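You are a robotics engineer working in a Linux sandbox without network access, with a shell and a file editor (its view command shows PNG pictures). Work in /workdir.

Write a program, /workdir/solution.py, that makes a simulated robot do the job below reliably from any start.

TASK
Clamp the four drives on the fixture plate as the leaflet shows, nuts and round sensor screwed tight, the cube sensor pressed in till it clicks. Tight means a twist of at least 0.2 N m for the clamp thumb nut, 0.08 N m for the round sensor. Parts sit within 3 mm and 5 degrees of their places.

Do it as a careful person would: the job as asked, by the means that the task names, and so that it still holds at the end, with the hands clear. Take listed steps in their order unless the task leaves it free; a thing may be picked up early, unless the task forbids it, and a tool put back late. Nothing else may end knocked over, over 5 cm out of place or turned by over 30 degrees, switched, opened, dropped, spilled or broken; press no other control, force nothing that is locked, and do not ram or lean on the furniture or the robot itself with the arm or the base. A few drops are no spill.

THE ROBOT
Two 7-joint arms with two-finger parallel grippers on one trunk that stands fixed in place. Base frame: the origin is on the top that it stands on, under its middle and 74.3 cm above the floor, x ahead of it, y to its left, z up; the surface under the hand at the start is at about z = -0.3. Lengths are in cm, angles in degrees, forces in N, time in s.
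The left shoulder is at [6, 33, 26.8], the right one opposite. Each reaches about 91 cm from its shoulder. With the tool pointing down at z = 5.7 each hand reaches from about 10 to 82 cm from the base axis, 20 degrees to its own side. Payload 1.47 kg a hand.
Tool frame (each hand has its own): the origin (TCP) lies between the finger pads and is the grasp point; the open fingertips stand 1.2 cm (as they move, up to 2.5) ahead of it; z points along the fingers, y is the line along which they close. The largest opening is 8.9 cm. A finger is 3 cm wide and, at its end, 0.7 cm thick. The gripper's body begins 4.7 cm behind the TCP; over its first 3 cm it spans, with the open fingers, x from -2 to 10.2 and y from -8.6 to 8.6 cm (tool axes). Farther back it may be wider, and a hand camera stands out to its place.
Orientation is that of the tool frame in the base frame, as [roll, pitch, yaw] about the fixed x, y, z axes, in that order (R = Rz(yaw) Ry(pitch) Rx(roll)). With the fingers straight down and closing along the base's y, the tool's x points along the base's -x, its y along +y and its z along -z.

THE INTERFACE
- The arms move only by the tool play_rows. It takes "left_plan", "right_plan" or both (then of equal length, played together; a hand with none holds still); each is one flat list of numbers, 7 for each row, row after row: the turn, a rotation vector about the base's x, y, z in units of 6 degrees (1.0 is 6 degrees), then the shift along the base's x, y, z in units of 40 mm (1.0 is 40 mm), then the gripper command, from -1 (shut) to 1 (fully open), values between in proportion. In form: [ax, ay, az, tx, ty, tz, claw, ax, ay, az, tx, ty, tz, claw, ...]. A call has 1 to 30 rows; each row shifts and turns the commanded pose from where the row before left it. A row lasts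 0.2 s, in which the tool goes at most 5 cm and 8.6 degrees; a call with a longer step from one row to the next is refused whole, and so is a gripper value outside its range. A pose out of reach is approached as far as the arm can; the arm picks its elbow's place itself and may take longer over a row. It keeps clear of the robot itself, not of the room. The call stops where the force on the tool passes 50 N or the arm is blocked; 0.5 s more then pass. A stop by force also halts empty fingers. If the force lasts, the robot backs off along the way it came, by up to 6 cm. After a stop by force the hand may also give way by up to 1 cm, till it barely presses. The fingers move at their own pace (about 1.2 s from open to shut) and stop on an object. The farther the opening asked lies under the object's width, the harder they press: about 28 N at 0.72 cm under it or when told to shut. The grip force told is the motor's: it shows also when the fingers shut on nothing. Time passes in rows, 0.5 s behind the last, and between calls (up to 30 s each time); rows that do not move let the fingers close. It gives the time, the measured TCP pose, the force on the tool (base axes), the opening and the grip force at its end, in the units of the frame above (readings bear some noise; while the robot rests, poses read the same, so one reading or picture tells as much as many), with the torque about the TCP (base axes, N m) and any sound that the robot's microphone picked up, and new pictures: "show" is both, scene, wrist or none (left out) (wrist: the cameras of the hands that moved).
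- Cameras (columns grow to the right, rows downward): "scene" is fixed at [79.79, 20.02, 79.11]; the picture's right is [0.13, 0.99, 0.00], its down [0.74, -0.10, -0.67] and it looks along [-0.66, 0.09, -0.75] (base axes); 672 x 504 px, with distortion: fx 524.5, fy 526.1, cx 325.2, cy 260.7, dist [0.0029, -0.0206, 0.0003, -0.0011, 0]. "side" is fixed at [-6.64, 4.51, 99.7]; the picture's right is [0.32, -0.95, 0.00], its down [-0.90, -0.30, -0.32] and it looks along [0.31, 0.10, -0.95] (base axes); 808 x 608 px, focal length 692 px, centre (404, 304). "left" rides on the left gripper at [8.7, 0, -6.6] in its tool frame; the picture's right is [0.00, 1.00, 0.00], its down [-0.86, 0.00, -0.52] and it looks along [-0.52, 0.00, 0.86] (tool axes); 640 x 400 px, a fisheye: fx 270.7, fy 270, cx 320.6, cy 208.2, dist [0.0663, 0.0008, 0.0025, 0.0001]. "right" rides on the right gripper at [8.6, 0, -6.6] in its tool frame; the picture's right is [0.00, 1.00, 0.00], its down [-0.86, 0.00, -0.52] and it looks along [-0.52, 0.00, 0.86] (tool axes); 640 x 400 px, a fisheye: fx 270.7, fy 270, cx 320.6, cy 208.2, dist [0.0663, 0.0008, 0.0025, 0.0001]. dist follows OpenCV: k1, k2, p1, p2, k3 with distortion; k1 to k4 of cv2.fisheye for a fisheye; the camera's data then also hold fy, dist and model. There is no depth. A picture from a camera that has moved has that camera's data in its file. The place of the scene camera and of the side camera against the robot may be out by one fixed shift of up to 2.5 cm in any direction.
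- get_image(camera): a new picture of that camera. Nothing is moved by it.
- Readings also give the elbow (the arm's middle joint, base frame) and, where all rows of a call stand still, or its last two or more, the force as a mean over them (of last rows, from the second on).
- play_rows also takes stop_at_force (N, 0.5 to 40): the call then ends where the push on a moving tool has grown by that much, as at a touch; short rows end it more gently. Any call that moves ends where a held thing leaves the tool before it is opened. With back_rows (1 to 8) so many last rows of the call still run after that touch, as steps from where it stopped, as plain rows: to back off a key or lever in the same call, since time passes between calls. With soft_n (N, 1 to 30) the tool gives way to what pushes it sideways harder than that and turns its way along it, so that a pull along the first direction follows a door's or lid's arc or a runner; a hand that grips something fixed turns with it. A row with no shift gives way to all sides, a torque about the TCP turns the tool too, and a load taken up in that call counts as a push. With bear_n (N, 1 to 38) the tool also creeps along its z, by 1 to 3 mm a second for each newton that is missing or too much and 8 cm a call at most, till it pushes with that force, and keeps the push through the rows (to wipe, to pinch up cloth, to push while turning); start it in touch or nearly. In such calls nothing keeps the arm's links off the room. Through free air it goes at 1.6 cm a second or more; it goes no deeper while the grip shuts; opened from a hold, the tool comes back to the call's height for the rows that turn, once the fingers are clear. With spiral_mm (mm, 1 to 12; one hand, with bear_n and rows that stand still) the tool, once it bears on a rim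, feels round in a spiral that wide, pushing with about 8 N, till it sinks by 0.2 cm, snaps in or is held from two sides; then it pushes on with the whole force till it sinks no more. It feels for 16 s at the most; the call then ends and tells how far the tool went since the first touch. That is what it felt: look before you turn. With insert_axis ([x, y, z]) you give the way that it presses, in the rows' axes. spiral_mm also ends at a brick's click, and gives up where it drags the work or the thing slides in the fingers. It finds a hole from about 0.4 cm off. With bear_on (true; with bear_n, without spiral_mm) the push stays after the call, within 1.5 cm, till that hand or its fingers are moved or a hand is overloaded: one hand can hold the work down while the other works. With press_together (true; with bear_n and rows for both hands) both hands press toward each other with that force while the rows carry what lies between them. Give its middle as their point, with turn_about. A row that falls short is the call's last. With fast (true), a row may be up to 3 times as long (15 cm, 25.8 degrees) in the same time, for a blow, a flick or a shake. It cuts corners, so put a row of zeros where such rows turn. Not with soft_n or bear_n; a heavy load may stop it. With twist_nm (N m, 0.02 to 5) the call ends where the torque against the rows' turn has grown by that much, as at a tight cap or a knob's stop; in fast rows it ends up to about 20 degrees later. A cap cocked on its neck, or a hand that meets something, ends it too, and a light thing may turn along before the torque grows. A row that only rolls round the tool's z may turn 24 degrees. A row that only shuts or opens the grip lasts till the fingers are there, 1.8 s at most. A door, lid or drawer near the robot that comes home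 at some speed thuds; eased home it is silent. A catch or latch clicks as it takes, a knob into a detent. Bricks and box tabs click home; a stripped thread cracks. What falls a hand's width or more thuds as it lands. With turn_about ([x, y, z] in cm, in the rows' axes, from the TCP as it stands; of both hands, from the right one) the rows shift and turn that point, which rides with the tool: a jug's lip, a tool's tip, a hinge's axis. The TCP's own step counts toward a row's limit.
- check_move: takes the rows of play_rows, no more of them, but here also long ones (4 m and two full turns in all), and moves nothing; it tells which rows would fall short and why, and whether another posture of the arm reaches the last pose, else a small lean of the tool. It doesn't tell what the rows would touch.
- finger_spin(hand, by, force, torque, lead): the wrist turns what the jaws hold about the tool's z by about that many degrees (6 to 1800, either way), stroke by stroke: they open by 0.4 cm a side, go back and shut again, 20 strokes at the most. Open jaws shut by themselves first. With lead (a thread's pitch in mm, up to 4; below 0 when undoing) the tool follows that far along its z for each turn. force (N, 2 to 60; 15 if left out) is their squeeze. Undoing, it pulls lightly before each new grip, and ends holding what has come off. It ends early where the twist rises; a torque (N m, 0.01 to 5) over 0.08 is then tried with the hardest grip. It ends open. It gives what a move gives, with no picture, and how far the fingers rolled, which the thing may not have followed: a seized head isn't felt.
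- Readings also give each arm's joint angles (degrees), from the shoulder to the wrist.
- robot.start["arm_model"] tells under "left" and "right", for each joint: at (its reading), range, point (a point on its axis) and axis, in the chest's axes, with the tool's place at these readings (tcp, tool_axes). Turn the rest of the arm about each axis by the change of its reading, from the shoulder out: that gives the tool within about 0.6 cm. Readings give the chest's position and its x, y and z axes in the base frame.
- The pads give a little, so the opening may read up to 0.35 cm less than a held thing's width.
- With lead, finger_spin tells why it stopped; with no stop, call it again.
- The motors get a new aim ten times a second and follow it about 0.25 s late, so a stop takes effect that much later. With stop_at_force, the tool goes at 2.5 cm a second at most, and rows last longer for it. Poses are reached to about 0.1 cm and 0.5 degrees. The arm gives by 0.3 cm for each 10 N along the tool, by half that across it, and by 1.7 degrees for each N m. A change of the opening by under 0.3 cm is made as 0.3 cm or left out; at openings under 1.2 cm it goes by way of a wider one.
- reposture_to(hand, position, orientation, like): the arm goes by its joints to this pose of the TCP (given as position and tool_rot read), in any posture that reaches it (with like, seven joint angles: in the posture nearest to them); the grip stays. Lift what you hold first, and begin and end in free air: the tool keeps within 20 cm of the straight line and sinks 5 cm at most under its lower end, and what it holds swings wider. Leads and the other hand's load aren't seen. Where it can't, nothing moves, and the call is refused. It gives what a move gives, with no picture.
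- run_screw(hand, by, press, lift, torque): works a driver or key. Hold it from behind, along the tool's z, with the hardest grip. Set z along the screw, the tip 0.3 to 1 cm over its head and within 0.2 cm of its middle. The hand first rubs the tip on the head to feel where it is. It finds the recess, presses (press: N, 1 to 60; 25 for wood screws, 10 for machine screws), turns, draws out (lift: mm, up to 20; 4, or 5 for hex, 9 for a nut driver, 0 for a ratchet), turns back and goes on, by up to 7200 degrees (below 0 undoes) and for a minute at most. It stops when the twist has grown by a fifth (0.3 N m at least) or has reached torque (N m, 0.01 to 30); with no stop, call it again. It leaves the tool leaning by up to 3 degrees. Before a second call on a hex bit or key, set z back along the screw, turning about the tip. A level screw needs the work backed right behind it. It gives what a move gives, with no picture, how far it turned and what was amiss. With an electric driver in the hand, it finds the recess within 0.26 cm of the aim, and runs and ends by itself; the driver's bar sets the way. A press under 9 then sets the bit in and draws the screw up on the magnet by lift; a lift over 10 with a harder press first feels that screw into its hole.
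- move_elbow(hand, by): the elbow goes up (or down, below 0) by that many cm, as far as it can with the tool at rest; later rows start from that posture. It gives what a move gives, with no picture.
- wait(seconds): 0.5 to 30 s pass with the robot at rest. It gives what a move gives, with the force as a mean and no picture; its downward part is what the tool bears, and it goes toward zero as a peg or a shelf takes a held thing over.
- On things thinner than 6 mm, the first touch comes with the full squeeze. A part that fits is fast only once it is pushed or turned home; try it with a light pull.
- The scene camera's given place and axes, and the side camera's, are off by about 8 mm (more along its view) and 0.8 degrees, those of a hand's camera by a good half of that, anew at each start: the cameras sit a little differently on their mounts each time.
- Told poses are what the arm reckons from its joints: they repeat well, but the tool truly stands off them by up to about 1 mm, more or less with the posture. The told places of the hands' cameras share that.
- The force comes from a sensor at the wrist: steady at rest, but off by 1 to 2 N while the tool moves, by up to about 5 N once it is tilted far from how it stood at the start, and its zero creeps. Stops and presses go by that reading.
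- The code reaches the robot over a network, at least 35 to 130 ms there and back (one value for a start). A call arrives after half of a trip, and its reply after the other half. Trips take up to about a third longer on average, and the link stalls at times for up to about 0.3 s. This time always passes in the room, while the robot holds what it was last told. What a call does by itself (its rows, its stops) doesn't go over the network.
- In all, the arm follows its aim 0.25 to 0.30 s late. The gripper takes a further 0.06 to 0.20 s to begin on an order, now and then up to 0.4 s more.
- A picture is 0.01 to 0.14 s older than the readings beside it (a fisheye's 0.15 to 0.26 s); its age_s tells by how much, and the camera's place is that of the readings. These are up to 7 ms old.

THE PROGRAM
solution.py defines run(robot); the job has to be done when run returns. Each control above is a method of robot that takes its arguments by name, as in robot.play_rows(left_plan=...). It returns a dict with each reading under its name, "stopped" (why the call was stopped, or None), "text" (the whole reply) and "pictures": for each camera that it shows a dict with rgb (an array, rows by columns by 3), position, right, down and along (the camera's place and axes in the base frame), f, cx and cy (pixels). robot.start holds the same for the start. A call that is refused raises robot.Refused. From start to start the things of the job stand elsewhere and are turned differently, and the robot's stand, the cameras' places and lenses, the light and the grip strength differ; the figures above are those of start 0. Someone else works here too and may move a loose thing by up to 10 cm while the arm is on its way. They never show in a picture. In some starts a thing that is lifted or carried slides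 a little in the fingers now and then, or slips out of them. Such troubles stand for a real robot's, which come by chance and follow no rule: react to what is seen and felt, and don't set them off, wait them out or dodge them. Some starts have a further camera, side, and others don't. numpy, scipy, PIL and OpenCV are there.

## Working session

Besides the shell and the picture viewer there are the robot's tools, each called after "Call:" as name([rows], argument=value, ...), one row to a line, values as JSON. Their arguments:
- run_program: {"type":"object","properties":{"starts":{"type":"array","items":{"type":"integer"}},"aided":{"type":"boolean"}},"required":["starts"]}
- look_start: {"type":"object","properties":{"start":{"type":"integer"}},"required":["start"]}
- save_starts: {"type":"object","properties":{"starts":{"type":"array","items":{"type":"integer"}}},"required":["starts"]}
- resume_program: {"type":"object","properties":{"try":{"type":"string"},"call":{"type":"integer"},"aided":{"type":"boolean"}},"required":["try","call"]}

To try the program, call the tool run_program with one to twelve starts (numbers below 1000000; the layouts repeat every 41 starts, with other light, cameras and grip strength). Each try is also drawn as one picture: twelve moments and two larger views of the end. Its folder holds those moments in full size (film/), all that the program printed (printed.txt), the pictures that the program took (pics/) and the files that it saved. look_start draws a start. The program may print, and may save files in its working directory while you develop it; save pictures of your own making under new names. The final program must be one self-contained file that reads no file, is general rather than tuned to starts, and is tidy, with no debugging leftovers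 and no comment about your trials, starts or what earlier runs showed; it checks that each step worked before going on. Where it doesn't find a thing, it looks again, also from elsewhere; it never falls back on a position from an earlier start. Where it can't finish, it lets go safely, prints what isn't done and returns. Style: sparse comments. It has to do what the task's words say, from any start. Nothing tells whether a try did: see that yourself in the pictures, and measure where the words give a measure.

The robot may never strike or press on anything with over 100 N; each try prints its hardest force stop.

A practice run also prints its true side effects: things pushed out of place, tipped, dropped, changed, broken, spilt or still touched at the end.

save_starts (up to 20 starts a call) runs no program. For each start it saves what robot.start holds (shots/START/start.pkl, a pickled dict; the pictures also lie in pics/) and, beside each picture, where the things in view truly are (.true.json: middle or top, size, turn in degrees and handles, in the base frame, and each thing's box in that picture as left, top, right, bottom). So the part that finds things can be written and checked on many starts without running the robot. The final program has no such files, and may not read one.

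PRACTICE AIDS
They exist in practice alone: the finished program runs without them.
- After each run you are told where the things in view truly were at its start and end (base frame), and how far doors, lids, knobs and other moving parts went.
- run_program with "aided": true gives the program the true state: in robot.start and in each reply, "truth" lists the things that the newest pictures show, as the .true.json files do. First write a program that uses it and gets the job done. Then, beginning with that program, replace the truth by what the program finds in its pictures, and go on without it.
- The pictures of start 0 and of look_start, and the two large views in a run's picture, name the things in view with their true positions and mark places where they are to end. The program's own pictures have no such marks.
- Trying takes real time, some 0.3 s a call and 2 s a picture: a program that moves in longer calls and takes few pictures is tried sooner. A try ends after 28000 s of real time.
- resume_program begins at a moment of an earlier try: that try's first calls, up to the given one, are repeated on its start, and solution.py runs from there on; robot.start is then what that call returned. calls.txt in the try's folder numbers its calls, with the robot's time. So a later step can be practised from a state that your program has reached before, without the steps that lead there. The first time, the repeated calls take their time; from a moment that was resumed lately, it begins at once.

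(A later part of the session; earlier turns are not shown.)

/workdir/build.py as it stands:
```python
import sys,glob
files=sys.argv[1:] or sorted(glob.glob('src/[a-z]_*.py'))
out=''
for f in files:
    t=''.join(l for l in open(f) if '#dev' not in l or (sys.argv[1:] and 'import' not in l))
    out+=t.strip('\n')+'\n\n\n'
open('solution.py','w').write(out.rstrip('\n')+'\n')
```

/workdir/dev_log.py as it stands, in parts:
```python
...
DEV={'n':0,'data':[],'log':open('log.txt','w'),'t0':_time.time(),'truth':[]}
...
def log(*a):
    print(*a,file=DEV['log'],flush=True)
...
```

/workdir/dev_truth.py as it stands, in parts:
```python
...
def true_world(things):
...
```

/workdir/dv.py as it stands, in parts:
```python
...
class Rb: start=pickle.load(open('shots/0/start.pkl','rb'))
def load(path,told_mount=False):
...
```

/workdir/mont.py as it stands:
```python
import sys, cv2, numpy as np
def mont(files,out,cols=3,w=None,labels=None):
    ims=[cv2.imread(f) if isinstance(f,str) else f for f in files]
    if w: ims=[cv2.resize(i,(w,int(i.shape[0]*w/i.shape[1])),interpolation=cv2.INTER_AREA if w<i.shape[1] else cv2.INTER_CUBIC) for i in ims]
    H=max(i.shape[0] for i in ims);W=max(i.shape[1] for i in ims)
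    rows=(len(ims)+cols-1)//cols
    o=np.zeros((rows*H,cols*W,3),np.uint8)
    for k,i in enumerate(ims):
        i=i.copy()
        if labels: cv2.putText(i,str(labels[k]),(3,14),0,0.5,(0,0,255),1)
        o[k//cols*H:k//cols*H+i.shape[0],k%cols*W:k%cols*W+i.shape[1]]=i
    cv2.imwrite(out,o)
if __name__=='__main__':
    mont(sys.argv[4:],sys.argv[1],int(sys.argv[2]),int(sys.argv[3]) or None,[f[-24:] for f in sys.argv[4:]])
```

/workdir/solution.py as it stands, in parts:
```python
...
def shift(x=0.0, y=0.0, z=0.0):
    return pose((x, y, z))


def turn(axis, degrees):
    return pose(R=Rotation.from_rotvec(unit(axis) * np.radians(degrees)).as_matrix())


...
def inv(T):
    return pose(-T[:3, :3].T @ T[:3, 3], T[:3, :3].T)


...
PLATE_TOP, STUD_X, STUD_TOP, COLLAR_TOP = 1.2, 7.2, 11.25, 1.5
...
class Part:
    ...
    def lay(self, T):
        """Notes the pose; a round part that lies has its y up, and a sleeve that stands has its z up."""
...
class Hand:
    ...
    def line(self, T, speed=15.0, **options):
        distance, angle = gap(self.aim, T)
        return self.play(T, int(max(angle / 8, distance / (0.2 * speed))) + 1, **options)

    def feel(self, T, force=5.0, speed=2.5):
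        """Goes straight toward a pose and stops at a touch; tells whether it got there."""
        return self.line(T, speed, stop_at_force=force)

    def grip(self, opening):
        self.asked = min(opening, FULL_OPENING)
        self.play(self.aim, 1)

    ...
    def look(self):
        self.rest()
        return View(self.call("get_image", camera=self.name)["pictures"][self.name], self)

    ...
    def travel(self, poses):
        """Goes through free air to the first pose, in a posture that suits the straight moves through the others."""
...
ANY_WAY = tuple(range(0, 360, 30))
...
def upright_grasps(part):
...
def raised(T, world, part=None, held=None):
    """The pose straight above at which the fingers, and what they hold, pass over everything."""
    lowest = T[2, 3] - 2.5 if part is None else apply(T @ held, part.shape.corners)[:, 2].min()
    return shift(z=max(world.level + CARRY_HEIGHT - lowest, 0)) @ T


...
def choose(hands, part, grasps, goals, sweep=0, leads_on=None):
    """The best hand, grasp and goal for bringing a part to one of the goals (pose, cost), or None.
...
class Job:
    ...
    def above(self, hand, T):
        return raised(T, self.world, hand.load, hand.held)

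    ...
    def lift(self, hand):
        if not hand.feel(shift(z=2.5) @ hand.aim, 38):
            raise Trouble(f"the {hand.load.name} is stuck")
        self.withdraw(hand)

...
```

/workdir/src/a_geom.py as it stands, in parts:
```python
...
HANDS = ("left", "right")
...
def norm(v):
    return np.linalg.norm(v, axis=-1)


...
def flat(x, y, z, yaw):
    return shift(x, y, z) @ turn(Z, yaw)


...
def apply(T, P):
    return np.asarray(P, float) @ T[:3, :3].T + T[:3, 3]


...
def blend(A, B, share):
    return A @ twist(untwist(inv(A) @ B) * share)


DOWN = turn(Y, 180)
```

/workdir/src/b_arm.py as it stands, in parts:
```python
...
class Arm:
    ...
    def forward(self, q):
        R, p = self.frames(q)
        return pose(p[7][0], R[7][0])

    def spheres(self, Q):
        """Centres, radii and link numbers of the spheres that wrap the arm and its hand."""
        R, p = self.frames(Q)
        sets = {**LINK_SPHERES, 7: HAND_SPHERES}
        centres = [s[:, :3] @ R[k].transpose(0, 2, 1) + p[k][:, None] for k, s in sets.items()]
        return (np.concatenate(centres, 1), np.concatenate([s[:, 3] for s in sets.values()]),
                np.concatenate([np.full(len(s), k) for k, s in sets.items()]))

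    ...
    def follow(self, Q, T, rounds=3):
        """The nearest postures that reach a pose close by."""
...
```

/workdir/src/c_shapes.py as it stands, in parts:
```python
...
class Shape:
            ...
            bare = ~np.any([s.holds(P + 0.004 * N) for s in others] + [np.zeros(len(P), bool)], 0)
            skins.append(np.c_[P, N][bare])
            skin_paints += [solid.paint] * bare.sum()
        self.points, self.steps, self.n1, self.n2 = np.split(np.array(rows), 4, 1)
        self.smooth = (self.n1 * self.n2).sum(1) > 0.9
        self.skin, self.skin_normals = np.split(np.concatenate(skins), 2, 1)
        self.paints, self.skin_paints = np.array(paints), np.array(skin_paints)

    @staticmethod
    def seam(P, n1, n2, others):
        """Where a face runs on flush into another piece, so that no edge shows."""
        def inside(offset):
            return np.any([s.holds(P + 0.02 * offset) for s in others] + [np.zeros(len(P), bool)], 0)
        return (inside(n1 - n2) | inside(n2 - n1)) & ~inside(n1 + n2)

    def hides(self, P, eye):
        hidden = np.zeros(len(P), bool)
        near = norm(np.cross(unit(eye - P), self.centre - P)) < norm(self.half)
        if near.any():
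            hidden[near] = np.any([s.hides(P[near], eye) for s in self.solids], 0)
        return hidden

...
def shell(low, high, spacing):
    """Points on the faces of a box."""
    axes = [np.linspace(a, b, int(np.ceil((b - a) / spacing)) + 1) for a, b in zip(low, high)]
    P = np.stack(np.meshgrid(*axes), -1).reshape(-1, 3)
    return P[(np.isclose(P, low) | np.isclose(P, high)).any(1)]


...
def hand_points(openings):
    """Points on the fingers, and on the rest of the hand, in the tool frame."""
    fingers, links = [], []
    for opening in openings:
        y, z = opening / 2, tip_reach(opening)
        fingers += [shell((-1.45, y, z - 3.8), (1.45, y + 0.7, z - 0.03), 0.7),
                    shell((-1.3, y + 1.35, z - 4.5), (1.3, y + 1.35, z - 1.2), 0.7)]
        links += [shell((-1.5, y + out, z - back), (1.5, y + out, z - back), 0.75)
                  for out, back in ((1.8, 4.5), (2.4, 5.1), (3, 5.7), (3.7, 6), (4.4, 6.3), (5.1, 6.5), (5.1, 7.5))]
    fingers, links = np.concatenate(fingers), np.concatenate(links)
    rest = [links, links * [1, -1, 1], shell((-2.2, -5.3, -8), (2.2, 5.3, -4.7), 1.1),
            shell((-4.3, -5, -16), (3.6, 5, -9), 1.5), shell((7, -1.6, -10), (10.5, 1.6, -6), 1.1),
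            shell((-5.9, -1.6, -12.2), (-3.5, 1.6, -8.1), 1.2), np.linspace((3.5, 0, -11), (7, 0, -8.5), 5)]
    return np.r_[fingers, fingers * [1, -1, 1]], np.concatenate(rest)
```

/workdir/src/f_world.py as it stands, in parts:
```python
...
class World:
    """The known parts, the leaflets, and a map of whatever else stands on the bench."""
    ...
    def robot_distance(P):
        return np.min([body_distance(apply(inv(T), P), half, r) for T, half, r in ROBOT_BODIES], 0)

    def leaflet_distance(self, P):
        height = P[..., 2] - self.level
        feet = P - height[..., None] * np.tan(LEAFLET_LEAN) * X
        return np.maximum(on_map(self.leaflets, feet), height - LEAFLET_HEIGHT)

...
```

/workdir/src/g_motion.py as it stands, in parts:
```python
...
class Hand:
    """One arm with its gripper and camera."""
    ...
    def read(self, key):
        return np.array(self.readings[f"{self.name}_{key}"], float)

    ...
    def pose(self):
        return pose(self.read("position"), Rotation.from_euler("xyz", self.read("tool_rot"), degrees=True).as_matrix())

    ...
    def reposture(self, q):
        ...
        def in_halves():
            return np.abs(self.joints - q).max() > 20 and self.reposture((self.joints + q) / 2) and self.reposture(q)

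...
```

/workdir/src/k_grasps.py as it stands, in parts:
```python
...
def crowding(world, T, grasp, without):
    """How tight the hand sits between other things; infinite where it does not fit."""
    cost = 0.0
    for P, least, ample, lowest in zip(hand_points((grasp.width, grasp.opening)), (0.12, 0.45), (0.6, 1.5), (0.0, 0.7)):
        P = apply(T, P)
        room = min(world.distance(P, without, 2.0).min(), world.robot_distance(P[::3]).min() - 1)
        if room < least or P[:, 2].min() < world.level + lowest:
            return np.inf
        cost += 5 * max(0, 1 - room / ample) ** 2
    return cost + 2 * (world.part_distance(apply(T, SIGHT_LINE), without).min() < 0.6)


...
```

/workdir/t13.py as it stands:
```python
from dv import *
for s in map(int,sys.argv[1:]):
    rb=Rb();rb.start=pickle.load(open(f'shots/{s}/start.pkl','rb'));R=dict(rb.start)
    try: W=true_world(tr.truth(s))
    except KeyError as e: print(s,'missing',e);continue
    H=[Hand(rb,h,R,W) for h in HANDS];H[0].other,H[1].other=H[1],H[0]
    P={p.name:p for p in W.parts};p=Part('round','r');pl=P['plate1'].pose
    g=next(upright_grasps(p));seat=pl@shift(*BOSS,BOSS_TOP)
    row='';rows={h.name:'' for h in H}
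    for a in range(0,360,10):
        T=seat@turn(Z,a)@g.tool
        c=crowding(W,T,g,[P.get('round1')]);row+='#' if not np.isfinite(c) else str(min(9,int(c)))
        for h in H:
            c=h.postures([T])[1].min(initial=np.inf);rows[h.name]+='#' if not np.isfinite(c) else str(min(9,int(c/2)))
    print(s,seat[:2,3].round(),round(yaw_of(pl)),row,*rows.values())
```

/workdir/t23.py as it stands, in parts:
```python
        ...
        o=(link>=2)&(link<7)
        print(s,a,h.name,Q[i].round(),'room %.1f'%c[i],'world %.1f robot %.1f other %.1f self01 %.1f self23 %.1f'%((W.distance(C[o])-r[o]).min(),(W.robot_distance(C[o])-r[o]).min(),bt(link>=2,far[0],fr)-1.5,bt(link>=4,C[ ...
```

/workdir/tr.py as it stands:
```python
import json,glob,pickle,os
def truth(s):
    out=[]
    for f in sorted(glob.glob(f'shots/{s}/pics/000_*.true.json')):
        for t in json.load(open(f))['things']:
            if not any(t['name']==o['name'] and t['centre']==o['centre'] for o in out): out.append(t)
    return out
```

```bash
cd /workdir && sed -E 's/ F\[.*\] T\[[^]]*\]//; s/(out of reach|would fall short)[^:]*//' runs/018_start14/log.txt | cut -c1-260 | head -150
```

```text
   #1 2.4 l repost  p[12.88,58.29,45.5] r[179.9,0.0,174.9] w8.88/0.1 q[-74,-35,0,110,0,105,100] d1 
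   #2 4.5 r repost  p[21.97,-0.03,17.03] r[179.9,0.2,-179.9] w8.88/0.1 q[70,-16,-6,143,-2,52,-114] d1 
   #3 6.3 r play_r1  p[21.99,-0.03,17.02] r[179.9,0.1,-179.9] w2.79/0.0  
CHECK mast z2 yaw-135 ["right hand : row 3 (row 3: the arm would meet the robot's body; short by 3.5 cm and 0.0 degrees; no clear posture reaches the last pose from here)"]
CHECK mast z2 yaw-90 ["right hand : row 3 (row 3: the arm would meet the robot's body; short by 4.9 cm and 0.0 degrees; no clear posture reaches the last pose from here)"]
CHECK mast z2 yaw-45 ["right hand : row 3 (row 3: the arm would meet the robot's body; short by 3.5 cm and 0.0 degrees; no clear posture reaches the last pose from here)"]
CHECK mast z2 yaw0 ["right hand : row 3 (row 3: the arm would meet the robot's body; short by 8.4 cm and 0.0 degrees; no clear posture reaches the last pose from here)"]
CHECK mast z2 yaw45 ["right hand : row 3 (row 3: the arm would meet the robot's body; short by 3.5 cm and 0.0 degrees; no clear posture reaches the last pose from here)"]
CHECK mast z2 yaw90 ["right hand : row 3 (row 3: the arm would meet the robot's body; short by 4.9 cm and 0.0 degrees; no clear posture reaches the last pose from here)"]
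CHECK mast z2 yaw135 ['right hand : row 1, 2, 3 (row 1: joint 1, 7 at its end (1 is at the shoulder); short by 0.1 cm and 14.0 degrees; no clear posture reaches the last pose from here)']
CHECK mast z2 yaw175 ['right hand : row 1, 2, 3 (row 1: joint 1, 7 at its end (1 is at the shoulder); short by 0.1 cm and 54.0 degrees; no clear posture reaches the last pose from here)']
CHECK mast z6 yaw-135 ["right hand : row 3 (row 3: the arm would meet the robot's body; short by 3.1 cm and 0.0 degrees; no clear posture reaches the last pose from here)"]
CHECK mast z6 yaw-90 ["right hand : row 3 (row 3: the arm would meet the robot's body; short by 3.7 cm and 0.0 degrees; no clear posture reaches the last pose from here)"]
CHECK mast z6 yaw-45 ["right hand : row 3 (row 3: the arm would meet the robot's body; short by 3.1 cm and 0.0 degrees; no clear posture reaches the last pose from here)"]
CHECK mast z6 yaw0 ["right hand : row 3 (row 3: the arm would meet the robot's body; short by 6.6 cm and 0.0 degrees; no clear posture reaches the last pose from here)"]
CHECK mast z6 yaw45 ["right hand : row 3 (row 3: the arm would meet the robot's body; short by 3.1 cm and 0.0 degrees; no clear posture reaches the last pose from here)"]
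CHECK mast z6 yaw90 ["right hand : row 3 (row 3: the arm would meet the robot's body; short by 3.7 cm and 0.0 degrees; no clear posture reaches the last pose from here)"]
CHECK mast z6 yaw135 ['right hand : row 1, 2, 3 (row 1: joint 1, 7 at its end (1 is at the shoulder); short by 0.1 cm and 14.0 degrees; no clear posture reaches the last pose from here)']
CHECK mast z6 yaw175 ['right hand : row 1, 2, 3 (row 1: joint 1, 7 at its end (1 is at the shoulder); short by 0.1 cm and 54.0 degrees; no clear posture reaches the last pose from here)']
   #4 10.7 r repost  p[40.75,-36.63,31.76] r[179.8,-0.3,102.0] w2.79/0.0 q[-1,-26,-4,127,-1,79,-106] d1 
   #5 13.0 r repost  p[12.76,-58.25,45.47] r[179.9,0.2,24.9] w2.79/0.1 q[-71,-35,-2,110,-2,105,-98] d4 
   #6 16.4 l repost  p[53.73,36.19,54.15] r[-139.3,81.4,-162.8] w8.88/0.1 q[18,-37,-21,132,75,21,96] d1 
   #7 19.2 l repost  p[17.95,21.03,17.03] r[-180.0,0.1,179.8] w8.88/0.0 q[105,-38,-38,154,154,-60,86] d4 
   #8 20.8 l play_r1  p[17.97,21.01,17.02] r[-180.0,0.1,179.9] w2.76/0.0  
CHECK base z2 yaw-175 ["left hand : row 1, 2, 3 (row 1: the arm would meet the robot's body; short by 2.4 cm and 147.0 degrees; no clear posture reaches the last pose from here)"]
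CHECK base z2 yaw-135 ["left hand : row 1, 2, 3 (row 1: the arm would meet the robot's body; short by 2.2 cm and 107.0 degrees; no clear posture reaches the last pose from here)"]
CHECK base z2 yaw-90 ["left hand : row 3 (row 3: the arm would meet the robot's body; short by 9.6 cm and 0.0 degrees; no clear posture reaches the last pose from here)"]
CHECK base z2 yaw-45 ["left hand : row 3 (row 3: the arm would meet the robot's body; short by 12.2 cm and 0.0 degrees; no clear posture reaches the last pose from here)"]
CHECK base z2 yaw0 ["left hand : row 3 (row 3: the arm would meet the robot's body; short by 7.4 cm and 0.0 degrees; no clear posture reaches the last pose from here)"]
CHECK base z2 yaw45 ["left hand : row 3 (row 3: the arm would meet the robot's body; short by 8.9 cm and 0.0 degrees; no clear posture reaches the last pose from here)"]
CHECK base z2 yaw90 ["left hand : row 3 (row 3: the arm would meet the robot's body; short by 6.2 cm and 0.0 degrees; no clear posture reaches the last pose from here)"]
CHECK base z2 yaw135 ['left hand : row 1, 2, 3 (row 1: joint 5, 7 at its end (1 is at the shoulder); short by 0.3 cm and 11.0 degrees; no clear posture reaches the last pose from here)']
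CHECK base z6 yaw-175 ["left hand : row 1, 2, 3 (row 1: the arm would meet the robot's body; short by 2.4 cm and 147.0 degrees; no clear posture reaches the last pose from here)"]
CHECK base z6 yaw-135 ["left hand : row 1, 2, 3 (row 1: the arm would meet the robot's body; short by 2.2 cm and 107.0 degrees; no clear posture reaches the last pose from here)"]
CHECK base z6 yaw-90 ["left hand : row 3 (row 3: the arm would meet the robot's body; short by 8.0 cm and 0.0 degrees; no clear posture reaches the last pose from here)"]
CHECK base z6 yaw-45 ["left hand : row 3 (row 3: the arm would meet the robot's body; short by 11.9 cm and 0.0 degrees; no clear posture reaches the last pose from here)"]
CHECK base z6 yaw0 ["left hand : row 3 (row 3: the arm would meet the robot's body; short by 6.2 cm and 0.0 degrees; no clear posture reaches the last pose from here)"]
CHECK base z6 yaw45 ["left hand : row 3 (row 3: the arm would meet the robot's body; short by 7.7 cm and 0.0 degrees; no clear posture reaches the last pose from here)"]
CHECK base z6 yaw90 ["left hand : row 3 (row 3: the arm would meet the robot's body; short by 5.9 cm and 0.0 degrees; no clear posture reaches the last pose from here)"]
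CHECK base z6 yaw135 ['left hand : row 1, 2, 3 (row 1: joint 5, 7 at its end (1 is at the shoulder); short by 0.3 cm and 11.0 degrees; no clear posture reaches the last pose from here)']
   #9 25.7 l repost  p[47.37,6.84,30.57] r[122.9,-8.0,38.6] w2.76/0.1 q[66,-24,-25,146,75,-3,-5] d1 
   #10 28.3 l repost  p[43.61,21.95,17.53] r[-180.0,0.0,-115.1] w2.76/0.1 q[31,-11,-14,138,-3,53,-96] d1 
   #11 29.4 l play_r1  p[43.57,21.92,17.59] r[180.0,0.0,-115.2] w3.15/0.0  
   #12 30.8 l play_r4  p[43.63,21.94,7.55] r[179.9,0.0,-115.1] w3.15/0.1  
   #13 33.3 l play_r9 {stop_at_force: 5.0} p[43.6,21.96,3.61] r[179.9,0.0,-115.1] w3.15/0.1  
   #14 34.7 l play_r1  p[43.59,21.96,3.6] r[179.9,0.0,-115.1] w2.01/27.7  
   #15 36.5 l play_r6 {stop_at_force: 38} p[43.59,21.89,6.1] r[179.9,0.0,-115.1] w2.01/27.9  
   #16 38.8 l play_r8  p[43.62,21.91,17.64] r[179.9,0.0,-115.1] w2.01/28.0  
GO 16 22 0
   REFUSED reposture_to it found no way there; nothing moved [ 73. -30. -26. 148.  73.  -7.   3.] [44.6  4.5 33.2]
   #17 40.9 l repost  p[45.64,5.2,28.36] r[169.6,-41.3,-45.9] w2.01/27.8 q[50,-20,-18,142,36,24,-48] d1 
   REFUSED reposture_to it found no way there; nothing moved [ 73. -30. -26. 148.  73.  -7.   3.] [44.6  4.5 33.2]
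   #18 42.5 l repost  p[45.57,3.35,32.7] r[132.4,-33.6,6.8] w2.01/27.9 q[61,-25,-21,145,55,9,-22] d1 
   #19 44.2 l repost  p[44.62,4.44,33.15] r[118.6,-2.9,38.4] w2.01/28.3 q[74,-30,-26,147,77,-7,-1] d4 
   REFUSED reposture_to it found no way there; nothing moved [117. -49. -38. 158. 150. -67. 102.] [16.  22.  17.5]
   REFUSED reposture_to it found no way there; nothing moved [ 95. -40. -32. 152. 113. -37.  51.] [35.2 10.8 23.9]
   REFUSED reposture_to it found no way there; nothing moved [ 85. -35. -29. 150.  95. -22.  25.] [41.4  7.2 29.6]
   #20 45.6 l repost  p[43.34,5.76,31.83] r[120.9,14.2,51.4] w2.01/28.0 q[76,-32,-25,149,85,-12,13] d4 
   #21 46.7 l repost  p[41.43,7.23,29.6] r[129.2,28.9,67.7] w2.01/27.4 q[81,-34,-27,150,96,-20,25] d3 
   #22 48.3 l repost  p[35.25,10.73,23.93] r[164.1,40.4,115.2] w2.01/27.9 q[95,-39,-32,152,114,-36,49] d2 
   #23 50.1 l repost  p[15.97,21.97,17.52] r[179.8,0.2,180.0] w2.01/28.1 q[112,-46,-36,157,152,-65,97] d5 
GO 33 12 0
   REFUSED reposture_to it found no way there; nothing moved [ 83. -34. -26. 152.  72.  -5.   1.] [37.2 -0.9 31.3]
   #24 52.0 l repost  p[33.16,9.09,22.95] r[161.5,39.4,107.0] w2.01/27.9 q[95,-38,-29,154,114,-34,47] d3 
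   REFUSED reposture_to it found no way there; nothing moved [ 83. -34. -26. 152.  72.  -5.   1.] [37.2 -0.9 31.3]
   #25 53.7 l repost  p[36.96,3.57,28.12] r[129.4,27.0,57.6] w2.01/28.1 q[92,-37,-30,153,93,-21,23] d3 
   REFUSED reposture_to it found no way there; nothing moved [ 83. -34. -26. 152.  72.  -5.   1.] [37.2 -0.9 31.3]
   #26 54.9 l repost  p[37.52,1.19,30.2] r[121.6,13.1,40.2] w2.01/27.9 q[86,-35,-27,153,81,-13,14] d3 
   #27 56.0 l repost  p[37.2,-0.86,31.33] r[119.8,-3.1,24.7] w2.01/27.5 q[84,-34,-27,153,69,-5,3] d3 
   #28 59.8 l repost  p[33.05,12.08,17.55] r[-179.9,0.1,-140.0] w2.01/28.1 q[54,-22,-15,147,-7,54,-96] d1 
GO 16 22 90
   #29 62.3 l repost  p[35.89,-1.71,33.2] r[-125.9,-39.2,-130.5] w2.01/28.1 q[86,-37,-27,153,70,-7,-129] d2 
   REFUSED reposture_to it found no way there; nothing moved [ 123.  -53.  -41.  158.  147.  -70. -162.] [16.  22.  17.5]
   REFUSED reposture_to it found no way there; nothing moved [ 105.  -45.  -34.  155.  108.  -39. -146.] [32.   7.7 24.1]
   #30 63.8 l repost  p[35.62,2.36,29.83] r[-134.0,-41.8,-113.7] w2.01/28.0 q[91,-40,-27,155,89,-20,-136] d5 
   #31 65.0 l repost  p[31.92,7.7,24.06] r[-149.7,-35.1,-95.6] w2.01/27.6 q[103,-44,-33,156,109,-38,-146] d2 
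   #32 66.6 l repost  p[15.91,22.06,17.56] r[-180.0,0.1,-89.9] w2.01/28.1 q[123,-53,-40,158,146,-71,-161] d1 
GO 33 12 90
   REFUSED reposture_to it found no way there; nothing moved [ 72. -38. -12. 153.  77.  -8. -90.] [36.5  0.5 36.1]
   #33 68.3 l repost  p[32.12,9.09,26.01] r[-162.9,-44.6,-69.3] w2.01/28.2 q[97,-45,-26,156,112,-39,-126] d1 
   REFUSED reposture_to it found no way there; nothing moved [ 72. -38. -12. 153.  77.  -8. -90.] [36.5  0.5 36.1]
   #34 69.7 l repost  p[35.98,4.54,32.47] r[-160.6,-59.0,-72.4] w2.01/27.5 q[85,-41,-20,154,95,-24,-109] d1 
   #35 70.9 l repost  p[36.51,0.52,36.09] r[-162.1,-64.0,-76.7] w2.01/28.1 q[72,-38,-12,154,73,-8,-86] d4 
   #36 74.1 l repost  p[32.99,11.88,17.57] r[179.8,0.0,-50.2] w2.01/27.4 q[23,-22,14,147,7,54,-18] d2 
GO 16 22 180
   #37 76.5 l repost  p[39.05,1.95,32.49] r[138.1,-48.5,-3.5] w2.01/27.6 q[64,-32,-10,151,81,-4,-54] d1 
   REFUSED reposture_to it found no way there; nothing moved [104. -42. -33. 156. 156. -63. -90.] [16.  22.  17.5]
   REFUSED reposture_to it found no way there; nothing moved [ 84. -37. -22. 154. 118. -34. -72.] [34.1 11.4 23.9]
   #38 78.0 l repost  p[38.33,6.34,29.26] r[138.9,-42.4,7.7] w2.01/27.4 q[74,-34,-15,152,100,-19,-63] d1 
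   #39 79.3 l repost  p[34.17,11.36,23.98] r[149.6,-32.6,10.0] w2.01/27.8 q[83,-36,-21,153,120,-33,-73] d1 
   #40 80.9 l repost  p[15.98,21.96,17.54] r[179.9,-0.3,0.0] w2.01/27.4 q[104,-42,-32,156,156,-63,-90] d1 
GO 33 12 180
   REFUSED reposture_to it found no way there; nothing moved [ 62. -32.  -8. 152.  82.  -4.  -9.] [39.   2.1 32.4]
   #41 83.5 l repost  p[34.1,11.54,23.95] r[140.4,-19.8,30.2] w2.01/27.7 q[83,-37,-20,154,120,-33,-51] d1 
   REFUSED reposture_to it found no way there; nothing moved [ 62. -32.  -8. 152.  82.  -4.  -9.] [39.   2.1 32.4]
   #42 84.8 l repost  p[38.44,6.64,29.39] r[125.4,-17.5,33.7] w2.01/27.9 q[72,-34,-14,152,102,-18,-31] d1 
   #43 86.1 l repost  p[39.07,2.14,32.41] r[120.4,-12.9,29.2] w2.01/27.7 q[62,-32,-8,151,83,-4,-11] d2 
   REFUSED reposture_to it found no way there; nothing moved [ 21. -22.  16. 147.   7.  54.  72.] [33.  12.  17.5]
   #44 87.8 l repost  p[35.6,-0.59,27.47] r[138.4,0.8,20.6] w2.01/27.6 q[41,-27,5,149,46,26,30] d1 
   #45 89.6 l repost  p[33.0,12.07,17.53] r[180.0,-0.3,40.1] w2.01/27.1 q[22,-22,16,147,7,54,72] d0 
GO 16 22 270
   #46 92.0 l repost  p[36.56,0.54,35.95] r[119.8,32.7,50.1] w2.01/27.4 q[72,-38,-12,153,76,-8,46] d1 
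   REFUSED reposture_to it found no way there; nothing moved [123. -53. -41. 158. 147. -70.  18.] [16.  22.  17.5]
   REFUSED reposture_to it found no way there; nothing moved [ 97. -45. -26. 156. 111. -39.  32.] [32.3  9.2 26. ]
   #47 93.6 l repost  p[36.1,4.63,32.48] r[127.8,38.2,66.0] w2.01/27.7 q[81,-41,-17,154,95,-22,38] d3 
   #48 94.8 l repost  p[32.29,9.2,25.89] r[145.3,34.5,83.7] w2.01/28.2 q[99,-46,-28,156,110,-40,33] d2 
   #49 96.4 l repost  p[15.94,22.0,17.53] r[179.9,0.1,90.3] w2.01/27.5 q[119,-50,-39,158,149,-68,14] d4 
GO 33 12 270
   REFUSED reposture_to it found no way there; nothing moved [ 47. -45.   9. 151.  92.  -2.  76.] [36.   3.6 42.4]
   #50 98.1 l repost  p[32.23,10.67,29.28] r[157.7,48.5,108.0] w2.01/28.1 q[84,-48,-15,155,119,-36,47] d2 
   REFUSED reposture_to it found no way there; nothing moved [ 47. -45.   9. 151.  92.  -2.  76.] [36.   3.6 42.4]
   #51 99.5 l repost  p[35.65,7.3,37.72] r[144.6,62.8,96.5] w2.01/27.9 q[65,-46,-3,152,109,-18,58] d3 
   #52 100.8 l repost  p[36.03,3.66,42.28] r[132.6,65.4,80.3] w2.01/28.5 q[46,-45,10,151,95,-1,74] d2 
   #53 104.2 l repost  p[33.01,11.92,17.62] r[-180.0,0.0,130.0] w2.01/28.0 q[-24,-39,56,145,36,64,138] d0 
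GO 16 22 45
   #54 107.2 l repost  p[36.95,3.67,41.29] r[-113.7,39.9,-154.9] w2.01/27.5 q[44,-43,10,151,93,0,141] d1 
   REFUSED reposture_to it found no way there; nothing moved [114. -47. -37. 157. 151. -66. 144.] [16.  22.  17.5]
   REFUSED reposture_to it found no way there; nothing moved [ 79. -45. -14. 154. 122. -33. 143.] [32.9 11.  28.7]
   #55 108.6 l repost  p[36.61,7.44,36.85] r[-115.1,22.6,-143.9] w2.01/27.5 q[62,-44,-2,152,108,-17,142] d1 
   #56 109.9 l repost  p[32.92,10.92,28.74] r[-129.3,8.1,-138.2] w2.01/28.0 q[79,-45,-14,154,122,-33,143] d0 
   #57 111.4 l repost  p[15.97,21.88,17.53] r[-179.9,0.1,-135.0] w2.01/28.1 q[108,-43,-35,156,154,-64,138] d6 
GO 33 12 45
   REFUSED reposture_to it found no way there; nothing moved [ 77. -32. -21. 152.  75.  -5.  42.] [38.   0.1 31.3]
   #58 114.2 l repost  p[33.72,9.96,23.05] r[-162.3,39.2,165.0] w2.01/28.0 q[92,-37,-28,154,116,-34,90] d1 
   REFUSED reposture_to it found no way there; nothing moved [ 77. -32. -21. 152.  75.  -5.  42.] [38.   0.1 31.3]
   #59 115.8 l repost  p[37.72,4.61,28.15] r[159.8,52.5,105.5] w2.01/27.7 q[88,-36,-27,153,94,-22,67] d4 
   REFUSED reposture_to it found no way there; nothing moved [ 77. -32. -21. 152.  75.  -5.  42.] [38.   0.1 31.3]
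   #60 117.0 l repost  p[38.26,2.13,30.1] r[137.8,45.5,73.4] w2.01/27.9 q[83,-34,-25,153,83,-14,56] d2 
   #61 118.0 l repost  p[38.02,0.15,31.38] r[126.2,32.0,51.0] w2.01/27.9 q[79,-33,-24,152,72,-6,44] d3 
   #62 121.9 l repost  p[33.0,12.0,17.5] r[-179.9,0.0,-95.0] w2.01/28.1 q[47,-22,-9,147,-4,54,-54] d1 
```

```bash
cd /workdir && export OMP_NUM_THREADS=1; cat > t24.py <<'E'
from dv import *
import re
R=dict(Rb.start);W=World();H={h[0]:Hand(Rb,h,R,W) for h in HANDS};H['l'].other=H['r'];H['r'].other=H['l']
def rep(h,q,T,o,label):
    a=h.arm;T0=a.forward(q)
    for s in np.linspace(0,1,20): q=a.follow(q,blend(T0,T,s))[0][0]
    f,rest=hand_points((o,));C,r,link=a.spheres(q);C=C[0]
    d=W.robot_distance(apply(T,rest));i=d.argmin()
    o=(link>=2)&(link<7)
    sh=np.min([norm(apply(T,rest)-c)-rr for c,rr in zip(C[link<=1],r[link<=1])])
    print(label,T[:3,3].round(1),'fing %.1f rest %.1f'%(W.robot_distance(apply(T,f)).min(),d[i]),rest[i].round(1),'handsph %.1f'%(W.robot_distance(C[link==7])-r[link==7]).min(),'arm %.1f'%(W.robot_distance(C[o])-r[o]).min(),'self01 %.1f'%(norm(C[link>=4,None]-C[None,link<=1])-r[link>=4,None]-r[link<=1]).min(),'pts01 %.1f'%sh)
for l in open('runs/018_start14/log.txt'):
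    m=re.match(r'CHECK (\w+) z(\d) yaw(\S+) .*: row 3 .*short by (\S+) cm',l)
    if not m: continue
    z,yaw,sh=float(m[2]),float(m[3]),float(m[4])
    if m[1]=='mast': h=H['r'];q=[70,-16,-6,143,-2,52,-114-yaw];p=(5+sh,0)
    else: h=H['l'];q=[105,-38,-38,154,154,-60,86+yaw];p=(10+sh*.707,29-sh*.707)
    rep(h,np.array(q,float),flat(*p,z,yaw)@DOWN,2.8,f'{m[1]} {yaw}')
rep(H['l'],np.array([108,-49,-51,152,142,-67,100.]),pose([17.86,27.68,4.54],Rotation.from_euler('xyz',[178.4,2.7,-157.9],degrees=True).as_matrix()),3.87,'nut')
E
python3 t24.py
```

```text
mast -135.0 [8.5 0.  2. ] fing 0.1 rest -1.7 [-2.2 -5.3 -4.7] handsph -4.5 arm 3.0 self01 10.1 pts01 22.4
mast -90.0 [9.9 0.  2. ] fing 1.6 rest -2.2 [ 0.  -6.5 -4.1] handsph -3.7 arm 3.3 self01 10.2 pts01 24.4
mast -45.0 [8.5 0.  2. ] fing 0.1 rest -1.7 [ 2.2 -5.3 -4.7] handsph -4.5 arm 3.0 self01 10.1 pts01 22.3
mast 0.0 [13.4  0.   2. ] fing 6.2 rest -1.3 [10.5 -0.5 -8. ] handsph -3.7 arm 5.0 self01 10.5 pts01 24.0
mast 45.0 [8.5 0.  2. ] fing 0.1 rest -1.7 [ 2.2  5.3 -4.7] handsph -4.5 arm 3.0 self01 10.1 pts01 22.9
mast 90.0 [9.9 0.  2. ] fing 1.6 rest -2.2 [ 0.   6.5 -4.1] handsph -3.7 arm 3.3 self01 10.2 pts01 21.4
mast -135.0 [8.1 0.  6. ] fing -0.3 rest -0.7 [-1.5 -4.4 -3.3] handsph -1.4 arm 4.1 self01 10.3 pts01 21.4
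mast -90.0 [8.7 0.  6. ] fing 0.2 rest -1.4 [ 0.8 -5.8 -3.9] handsph -2.4 arm 4.7 self01 10.3 pts01 22.9
mast -45.0 [8.1 0.  6. ] fing -0.3 rest -0.7 [ 1.5 -4.4 -3.3] handsph -1.4 arm 4.1 self01 10.3 pts01 21.3
mast 0.0 [11.6  0.   6. ] fing 2.7 rest -0.7 [10.5  0.5 -7. ] handsph -1.4 arm 7.5 self01 10.4 pts01 22.9
mast 45.0 [8.1 0.  6. ] fing -0.3 rest -0.7 [ 1.5  4.4 -3.3] handsph -1.4 arm 4.1 self01 10.3 pts01 21.4
mast 90.0 [8.7 0.  6. ] fing 0.2 rest -1.4 [ 0.8  5.8 -3.9] handsph -2.4 arm 4.7 self01 10.3 pts01 19.4
base -90.0 [16.8 22.2  2. ] fing 3.0 rest 4.0 [ 10.5  -1.6 -10. ] handsph 2.3 arm 5.7 self01 5.0 pts01 7.2
base -45.0 [18.6 20.4  2. ] fing 6.5 rest 2.2 [ 10.5   0.5 -10. ] handsph 1.4 arm 8.2 self01 7.6 pts01 10.9
base 0.0 [15.2 23.8  2. ] fing 0.4 rest 1.8 [  3.6   5.  -16. ] handsph 0.2 arm 3.5 self01 2.8 pts01 5.7
base 45.0 [16.3 22.7  2. ] fing 1.9 rest 2.9 [ 0.   6.5 -4.1] handsph 0.8 arm 5.0 self01 4.3 pts01 7.4
base 90.0 [14.4 24.6  2. ] fing 0.4 rest 0.1 [-4.3  5.  -9. ] handsph -0.8 arm 2.3 self01 1.6 pts01 4.7
base -90.0 [15.7 23.3  6. ] fing 3.0 rest 2.4 [  3.6  -5.  -16. ] handsph 1.9 arm 4.1 self01 3.7 pts01 3.4
base -45.0 [18.4 20.6  6. ] fing 6.7 rest 1.9 [ 10.5   0.5 -10. ] handsph 1.1 arm 8.0 self01 7.2 pts01 7.3
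base 0.0 [14.4 24.6  6. ] fing 2.4 rest 0.7 [  3.6   5.  -16. ] handsph 0.6 arm 2.3 self01 1.9 pts01 2.0
base 45.0 [15.4 23.6  6. ] fing 2.8 rest 1.7 [ 0.   6.5 -5.1] handsph -0.4 arm 3.8 self01 3.4 pts01 4.1
base 90.0 [14.2 24.8  6. ] fing 2.4 rest -0.2 [-4.3  5.  -9. ] handsph 0.7 arm 2.0 self01 1.6 pts01 1.3
nut [17.9 27.7  4.5] fing 2.3 rest 1.5 [  3.6   5.  -16. ] handsph 1.6 arm 3.2 self01 2.8 pts01 3.6
```

```bash
cd /workdir && export OMP_NUM_THREADS=1; python3 - <<'E'
def sub(p,a,b):
    s=open(p).read();assert s.count(a)==1,(p,a,s.count(a));open(p,'w').write(s.replace(a,b))
open('ed.py','w').write('''def sub(p,a,b):
    import glob
    p=glob.glob(f'src/{p}_*.py')[0] if len(p)==1 else p
    s=open(p).read();assert s.count(a)==1,(p,a,s.count(a));open(p,'w').write(s.replace(a,b))
def cut(p,a,z,b):
    import glob
    p=glob.glob(f'src/{p}_*.py')[0] if len(p)==1 else p
    s=open(p).read();assert s.count(a)==1,(p,a,s.count(a));i=s.index(a);j=s.index(z,i) if z else len(s);open(p,'w').write(s[:i]+b+s[j:])
''')
from ed import *
sub('g','.max() > 20 and self.reposture','.max() > 8 and self.reposture')
sub('c','''    rest = [links, links * [1, -1, 1], shell((-2.2, -5.3, -8), (2.2, 5.3, -4.7), 1.1),
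            shell((-4.3, -5, -16), (3.6, 5, -9), 1.5), shell((7, -1.6, -10), (10.5, 1.6, -6), 1.1),
''','''    wrist = shell((-4.3, -5, -16), (3.6, 5, -9), 1.3)
    rest = [links, links * [1, -1, 1], shell((-2.2, -5.3, -8), (2.2, 5.3, -4.7), 1.1),
            wrist[norm(wrist[:, :2]) < 5.6], shell((7, -1.6, -10), (10.5, 1.6, -6), 1.1),
''')
sub('f','''    def leaflet_distance(self, P):''','''    @staticmethod
    def berth_distance(P):
        """To the space round the feet of its arms that the robot keeps the hands out of."""
        return np.hypot(P[..., 0] - 6, np.abs(P[..., 1]) - 33) - np.interp(P[..., 2], (6, 11), (7.6, 6.6))

    def leaflet_distance(self, P):''')
sub('k','''world.robot_distance(P[::3]).min() - 1)''','''world.robot_distance(P[::2]).min() - 0.2,
                   world.berth_distance(P).min())''')
E
python3 t13.py 0 22 14 8 & python3 t13.py 13 15 11 17 ; wait
```

```text
13 [19. 22.] 167 ####1000000001########10000220000### 555555555555555555555555555666655555 ####################################
15 [19. 22.] 114 ####10000000000########2000220000### 555555555555555555555555555555555666 ####################################
11 [17.  8.] -83 ####100000###00#######10000220000### 011000000000000000000000000000000000 000000000000000000000000000000000000
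17 [17.  9.] -86 ####1000000##10#######10000220000### 111111111111111111111111111111111111 000000000000000000000000000000000000
0 [10.  6.] -83 ###########################430000### 100000000000000000000000000000000000 000000000000000000000000000000000000
22 [11.  9.] -87 ####11110001##########11110220000### 111111111111111111111111111111111221 000000000000000000000000000000000000
14 [14. 23.] 172 ###########################4######## 999999999999999999999999999999999999 ####################################
8 [18. 23.] 158 ####1000000001########10000220000### 666666666666666666666666666666666666 ####################################
```

```bash
cd /workdir && export OMP_NUM_THREADS=1; python3 - <<'E'
import pickle
D=pickle.load(open('runs/016_start1/views.pkl','rb'))
for d in D:
    if d['load']=='first thumb nut':
        print(d['n'],[ (t['name'],t['centre'],t['tilt']) for t in d['truth'] if 'nut' in t['name'] or 'plate' in t['name']])
print([t for t in D[-1]['truth'] if 'plate' in t['name'] or 'nut' in t['name']][:2])
E
awk '/STEP first thumb nut/{f=1} f' runs/016_start1/log.txt | grep -A14 -m1 "^  offer " | cut -c1-420; echo; awk '/STEP first thumb nut/{f=1} f' runs/016_start0/log.txt | grep -B12 -A6 "finger" | cut -c1-420
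```

```text
378 [('fixture plate', [22.4, 10.2, 5.2], 0), ('clamp thumb nut', [15.9, 13.4, 14.4], 3), ('clamp thumb nut', [15.5, -16.3, 0.6], 0)]
381 [('fixture plate', [22.4, 10.2, 5.2], 0), ('clamp thumb nut', [15.9, 13.3, 12.4], 1), ('clamp thumb nut', [15.5, -16.3, 0.6], 0)]
[]
  offer [15.82 13.51 12.79]
   #382 719.5 l play_r1 {stop_at_force: 8} p[15.83,13.55,14.5] r[179.5,1.2,92.4] F[0.4,0.0,0.1] T[-0.01,0.04,0.03] w2.67/28.1  
   #383 721.0 l play_r8 {stop_at_force: 4} p[15.85,13.54,13.83] r[179.2,1.5,92.4] F[0.2,0.4,0.6] T[0.0,0.01,0.02] w2.57/27.7  stopped in row 5 (left hand): the force on the tool changed by as much as was asked; the commanded pose now lies on the row's line, as far along as the tool got
  offered [0.03 0.03 1.04]
   #384 743.7 l finger {by: 1080,torque: 0.3,lead: 1.1} p[15.86,13.65,13.47] r[179.2,-1.4,-37.7] F[0.1,0.1,0.5] T[-0.01,-0.01,0.02] w0.0/22.1 q[54,-53,10,173,10,58,17] d0 fingers rolled: 310.0 | strokes: 2 | stopped: the grip shut on nothing
   #385 745.1 l play_r1  p[15.87,13.63,13.56] r[179.2,-1.4,-37.7] F[0.0,0.1,0.3] T[-0.02,-0.02,0.02] w3.88/0.0  
   #386 747.2 l play_r8 {stop_at_force: 8} p[15.89,13.69,17.53] r[179.2,-1.5,-37.7] F[0.2,0.2,0.2] T[-0.03,0.02,0.02] w3.88/0.1  
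  fit v75 first thumb nut 1 0.08 e0.07 p0.05 s0.00 n53 moved [ 0.03 -0.17 -0.26] -
TROUBLE the first thumb nut is not seen in its seat
LOCATE first thumb nut
   #389 750.0 l repost  p[15.9,6.21,19.33] r[179.8,-6.1,-90.0] F[0.2,0.1,0.2] T[0.0,0.02,0.02] w3.88/0.0 q[83,-42,-14,159,-9,57,-14] d2 
   #390 751.6 l play_r1  p[15.85,6.27,19.29] r[179.9,-6.1,-90.0] F[0.1,0.1,0.3] T[-0.01,-0.01,0.01] w8.87/0.1  
   #393 754.5 l repost  p[8.73,13.41,19.25] r[180.0,-5.8,-179.9] F[0.4,0.0,0.6] T[0.0,0.04,0.02] w8.87/0.1 q[128,-78,-40,163,-34,88,-63] d4 
   #396 758.4 l repost  p[23.04,13.35,19.23] r[-180.0,-5.9,-0.1] F[0.2,0.2,0.3] T[-0.03,0.01,0.02] w8.87/0.0 q[26,-50,25,161,17,63,36] d0 
   #399 762.2 l repost  p[15.89,20.51,19.23] r[-179.9,-5.8,90.2] F[0.3,0.1,0.8] T[-0.03,0.02,0.03] w8.87/0.0 q[37,-68,15,167,10,85,132] d1 

  fit v158 fixture plate 1 0.2 e0.67 p0.69 s0.46 n97 moved [-0.18  0.13 -0.02] off[-0.25  0.08  0.02] yaw0.1 tilt0.4/0
  load v158 close e0.54 n77 wide e0.54  by [ 0.03 -0.    0.01] 0.1 off[-0.09  0.04  0.13] yaw66.4 tilt0.4/2
   #801 1483.7 l play_r4 {stop_at_force: 5.0} p[13.07,20.81,14.63] r[179.8,-0.6,-23.0] F[0.9,-1.2,-1.4] T[0.2,0.16,0.02] w2.68/27.8  
  load v159 close e0.57 n72 wide e0.57  by [-0.    0.01 -0.01] 0.4 off[-0.05  0.08  0.1 ] yaw65.9 tilt0.2/2
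  fit v159 fixture plate 2 0.12 e0.65 p0.71 s0.46 n297 moved [0.08 0.   0.02] off[-0.17  0.08  0.04] yaw0.1 tilt0.4/0
  offer [13.17 20.81 12.94]
   #804 1485.7 l play_r1 {stop_at_force: 8} p[13.21,20.78,14.69] r[179.8,-0.6,-23.1] F[0.3,-1.1,-1.2] T[0.16,0.07,0.03] w2.68/28.2  
   #805 1487.3 l play_r8 {stop_at_force: 4} p[13.22,20.78,13.72] r[179.8,-0.6,-23.1] F[0.5,-0.9,-0.2] T[0.15,0.11,0.01] w2.68/27.9  stopped in row 5 (left hand): the force on the tool changed by as much as was asked; the commanded pose now lies on the row's line, as far along as the tool got
   #806 1488.3 l play_r1 {stop_at_force: 10} p[13.12,20.85,13.71] r[179.8,-0.4,-23.1] F[-1.4,0.7,-0.7] T[0.2,0.15,0.03] w2.68/28.2  stopped in row 1 (left hand): the force on the tool changed by as much as was asked; the commanded pose now lies on the row's line, as far along as the tool got
   #807 1489.2 l play_r1 {stop_at_force: 8} p[13.11,20.85,13.71] r[179.8,-0.6,-23.1] F[0.6,-0.9,-0.6] T[0.2,0.19,0.03] w2.68/27.6  
   #808 1490.2 l play_r5 {stop_at_force: 4} p[13.1,20.85,13.71] r[179.8,-0.6,-23.1] F[0.4,-1.0,-0.6] T[0.17,0.12,0.02] w2.68/27.8  stopped in row 2 (left hand): the force on the tool changed by as much as was asked; the commanded pose now lies on the row's line, as far along as the tool got
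  offered [-0.07  0.04  0.77]
   #809 1554.2 l finger {by: 1080,torque: 0.3,lead: 1.1} p[13.18,20.85,13.34] r[-179.1,0.1,176.4] F[0.5,-1.1,-1.0] T[0.16,0.09,0.03] w4.0/0.0 q[164,52,-137,165,-142,-63,-9] d0 fingers rolled: 1060.0 | strokes: 7
   #810 1615.6 l finger {by: 1080,torque: 0.3,lead: 1.1} p[13.22,20.82,13.2] r[-179.2,-0.2,176.3] F[0.6,-1.0,-1.0] T[0.15,0.11,0.02] w3.92/0.1 q[166,49,-137,165,-143,-61,-6] d0 fingers rolled: 720.0 | strokes: 5
   #811 1671.0 l finger {by: 1080,torque: 0.3,lead: 1.1} p[13.25,20.84,13.34] r[179.3,-0.1,4.7] F[0.5,-0.8,-0.8] T[0.13,0.1,0.03] w3.84/0.0 q[137,82,-129,170,-129,-89,149] d0 fingers rolled: 386.0 | strokes: 5 | stopped: the twist at the wrist rose to the torque asked for
   #812 1671.8 l play_r1  p[13.25,20.84,13.34] r[179.3,-0.1,4.7] F[0.6,-1.0,-0.6] T[0.15,0.12,0.02] w3.84/0.1  
   #813 1674.0 l play_r8 {stop_at_force: 8} p[13.22,20.87,17.33] r[179.2,-0.1,4.7] F[0.5,-0.8,-1.0] T[0.13,0.09,0.01] w3.84/0.0  
  fit v160 first thumb nut 1 0.08 e0.57 p0.93 s0.53 n56 moved [-0.06  0.07  0.09] off[-0.02  0.03  0.11] yaw-79.9 tilt1.1/0
DONE first thumb nut [0.11 0.09 1.33]
STEP second thumb nut call 815 t 1675.0
PLAN second thumb nut sweep 30 ('left', 'cost 0.0', 'open 3.86', 'seat', array([15.03,  6.47, 10.17])) 0s
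```

```bash
cd /workdir && export OMP_NUM_THREADS=1; cat > exp_nut.py <<'E'
def run(robot):
  try:
    job=Job(robot);W=true_world(robot.start['truth']);W.leaflets=job.world.leaflets+6;job.world=W;job.scout.world=W
    for h in job.hands: h.world=W
    L,R=job.hands
    P={p.name:p for p in W.parts};part=P['nut1'];part.lay(part.pose);pl=P['plate1'].pose
    seats=[pl@flat(-STUD_X,0,10.3,a) for a in ANY_WAY]
    h,g,goal=choose(job.hands,part,upright_grasps(part),[(s,0) for s in seats],60)
    T=part.pose@g.tool;h.travel([raised(T,W,part,inv(g.tool)),T]);h.grip(g.opening);h.line(shift(z=4)@T);h.feel(T);h.grip(0)
    h.load,h.held,h.load_width=part,inv(g.tool),h.opening;o=part.pose;part.pose=None;job.lift(h)
    T=goal@g.tool;h.travel([job.above(h,T),T,T@turn(Z,-100),T@turn(Z,100)])
    h.line(shift(z=1.5)@T)
    for d in (X,-X,Y,-Y):
        d=T[:3,:3]@d;zero=h.rest()
        for a in np.arange(.35,-.1,-.05):
            A=pose(a*d)@T;h.line(shift(z=1.4)@A);h.feel(shift(z=.3)@A,4,1.5);p1=h.pose
            h.line(shift(z=-.15)@h.aim);F=h.rest()-zero;p2=h.pose
            up=h.feel(shift(z=1.4)@A,4,1.5)
            log('SCAN',d.round(1),'%.2f'%a,'touch',(inv(T)@p1)[:3,3],'pressed',(inv(T)@p2)[:3,3],'F',T[:3,:3].T@F,'w',h.opening,'lifts',up,(inv(T)@h.pose)[:3,3])
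            if not up:
                for k in range(4):
                    h.line(h.aim@turn(Z,-25));up=h.feel(shift(z=.6)@h.aim,4,1.5);log('UNDO',k,up,(inv(T)@h.pose)[:3,3])
                    if up: break
                if not up: return
                h.line(shift(z=1.5)@T)
                break
        v=h.look();log('TRUTH',[(t['name'],t['centre'],t['tilt']) for t in DEV['truth'] if 'nut' in t['name'] or 'plate' in t['name']])
  except BaseException: log(_tb.format_exc())
E
python3 build.py src/[a-z]_*.py dev_truth.py dev_log.py exp_nut.py && python3 -m py_compile solution.py
```

```text
(no output)
```

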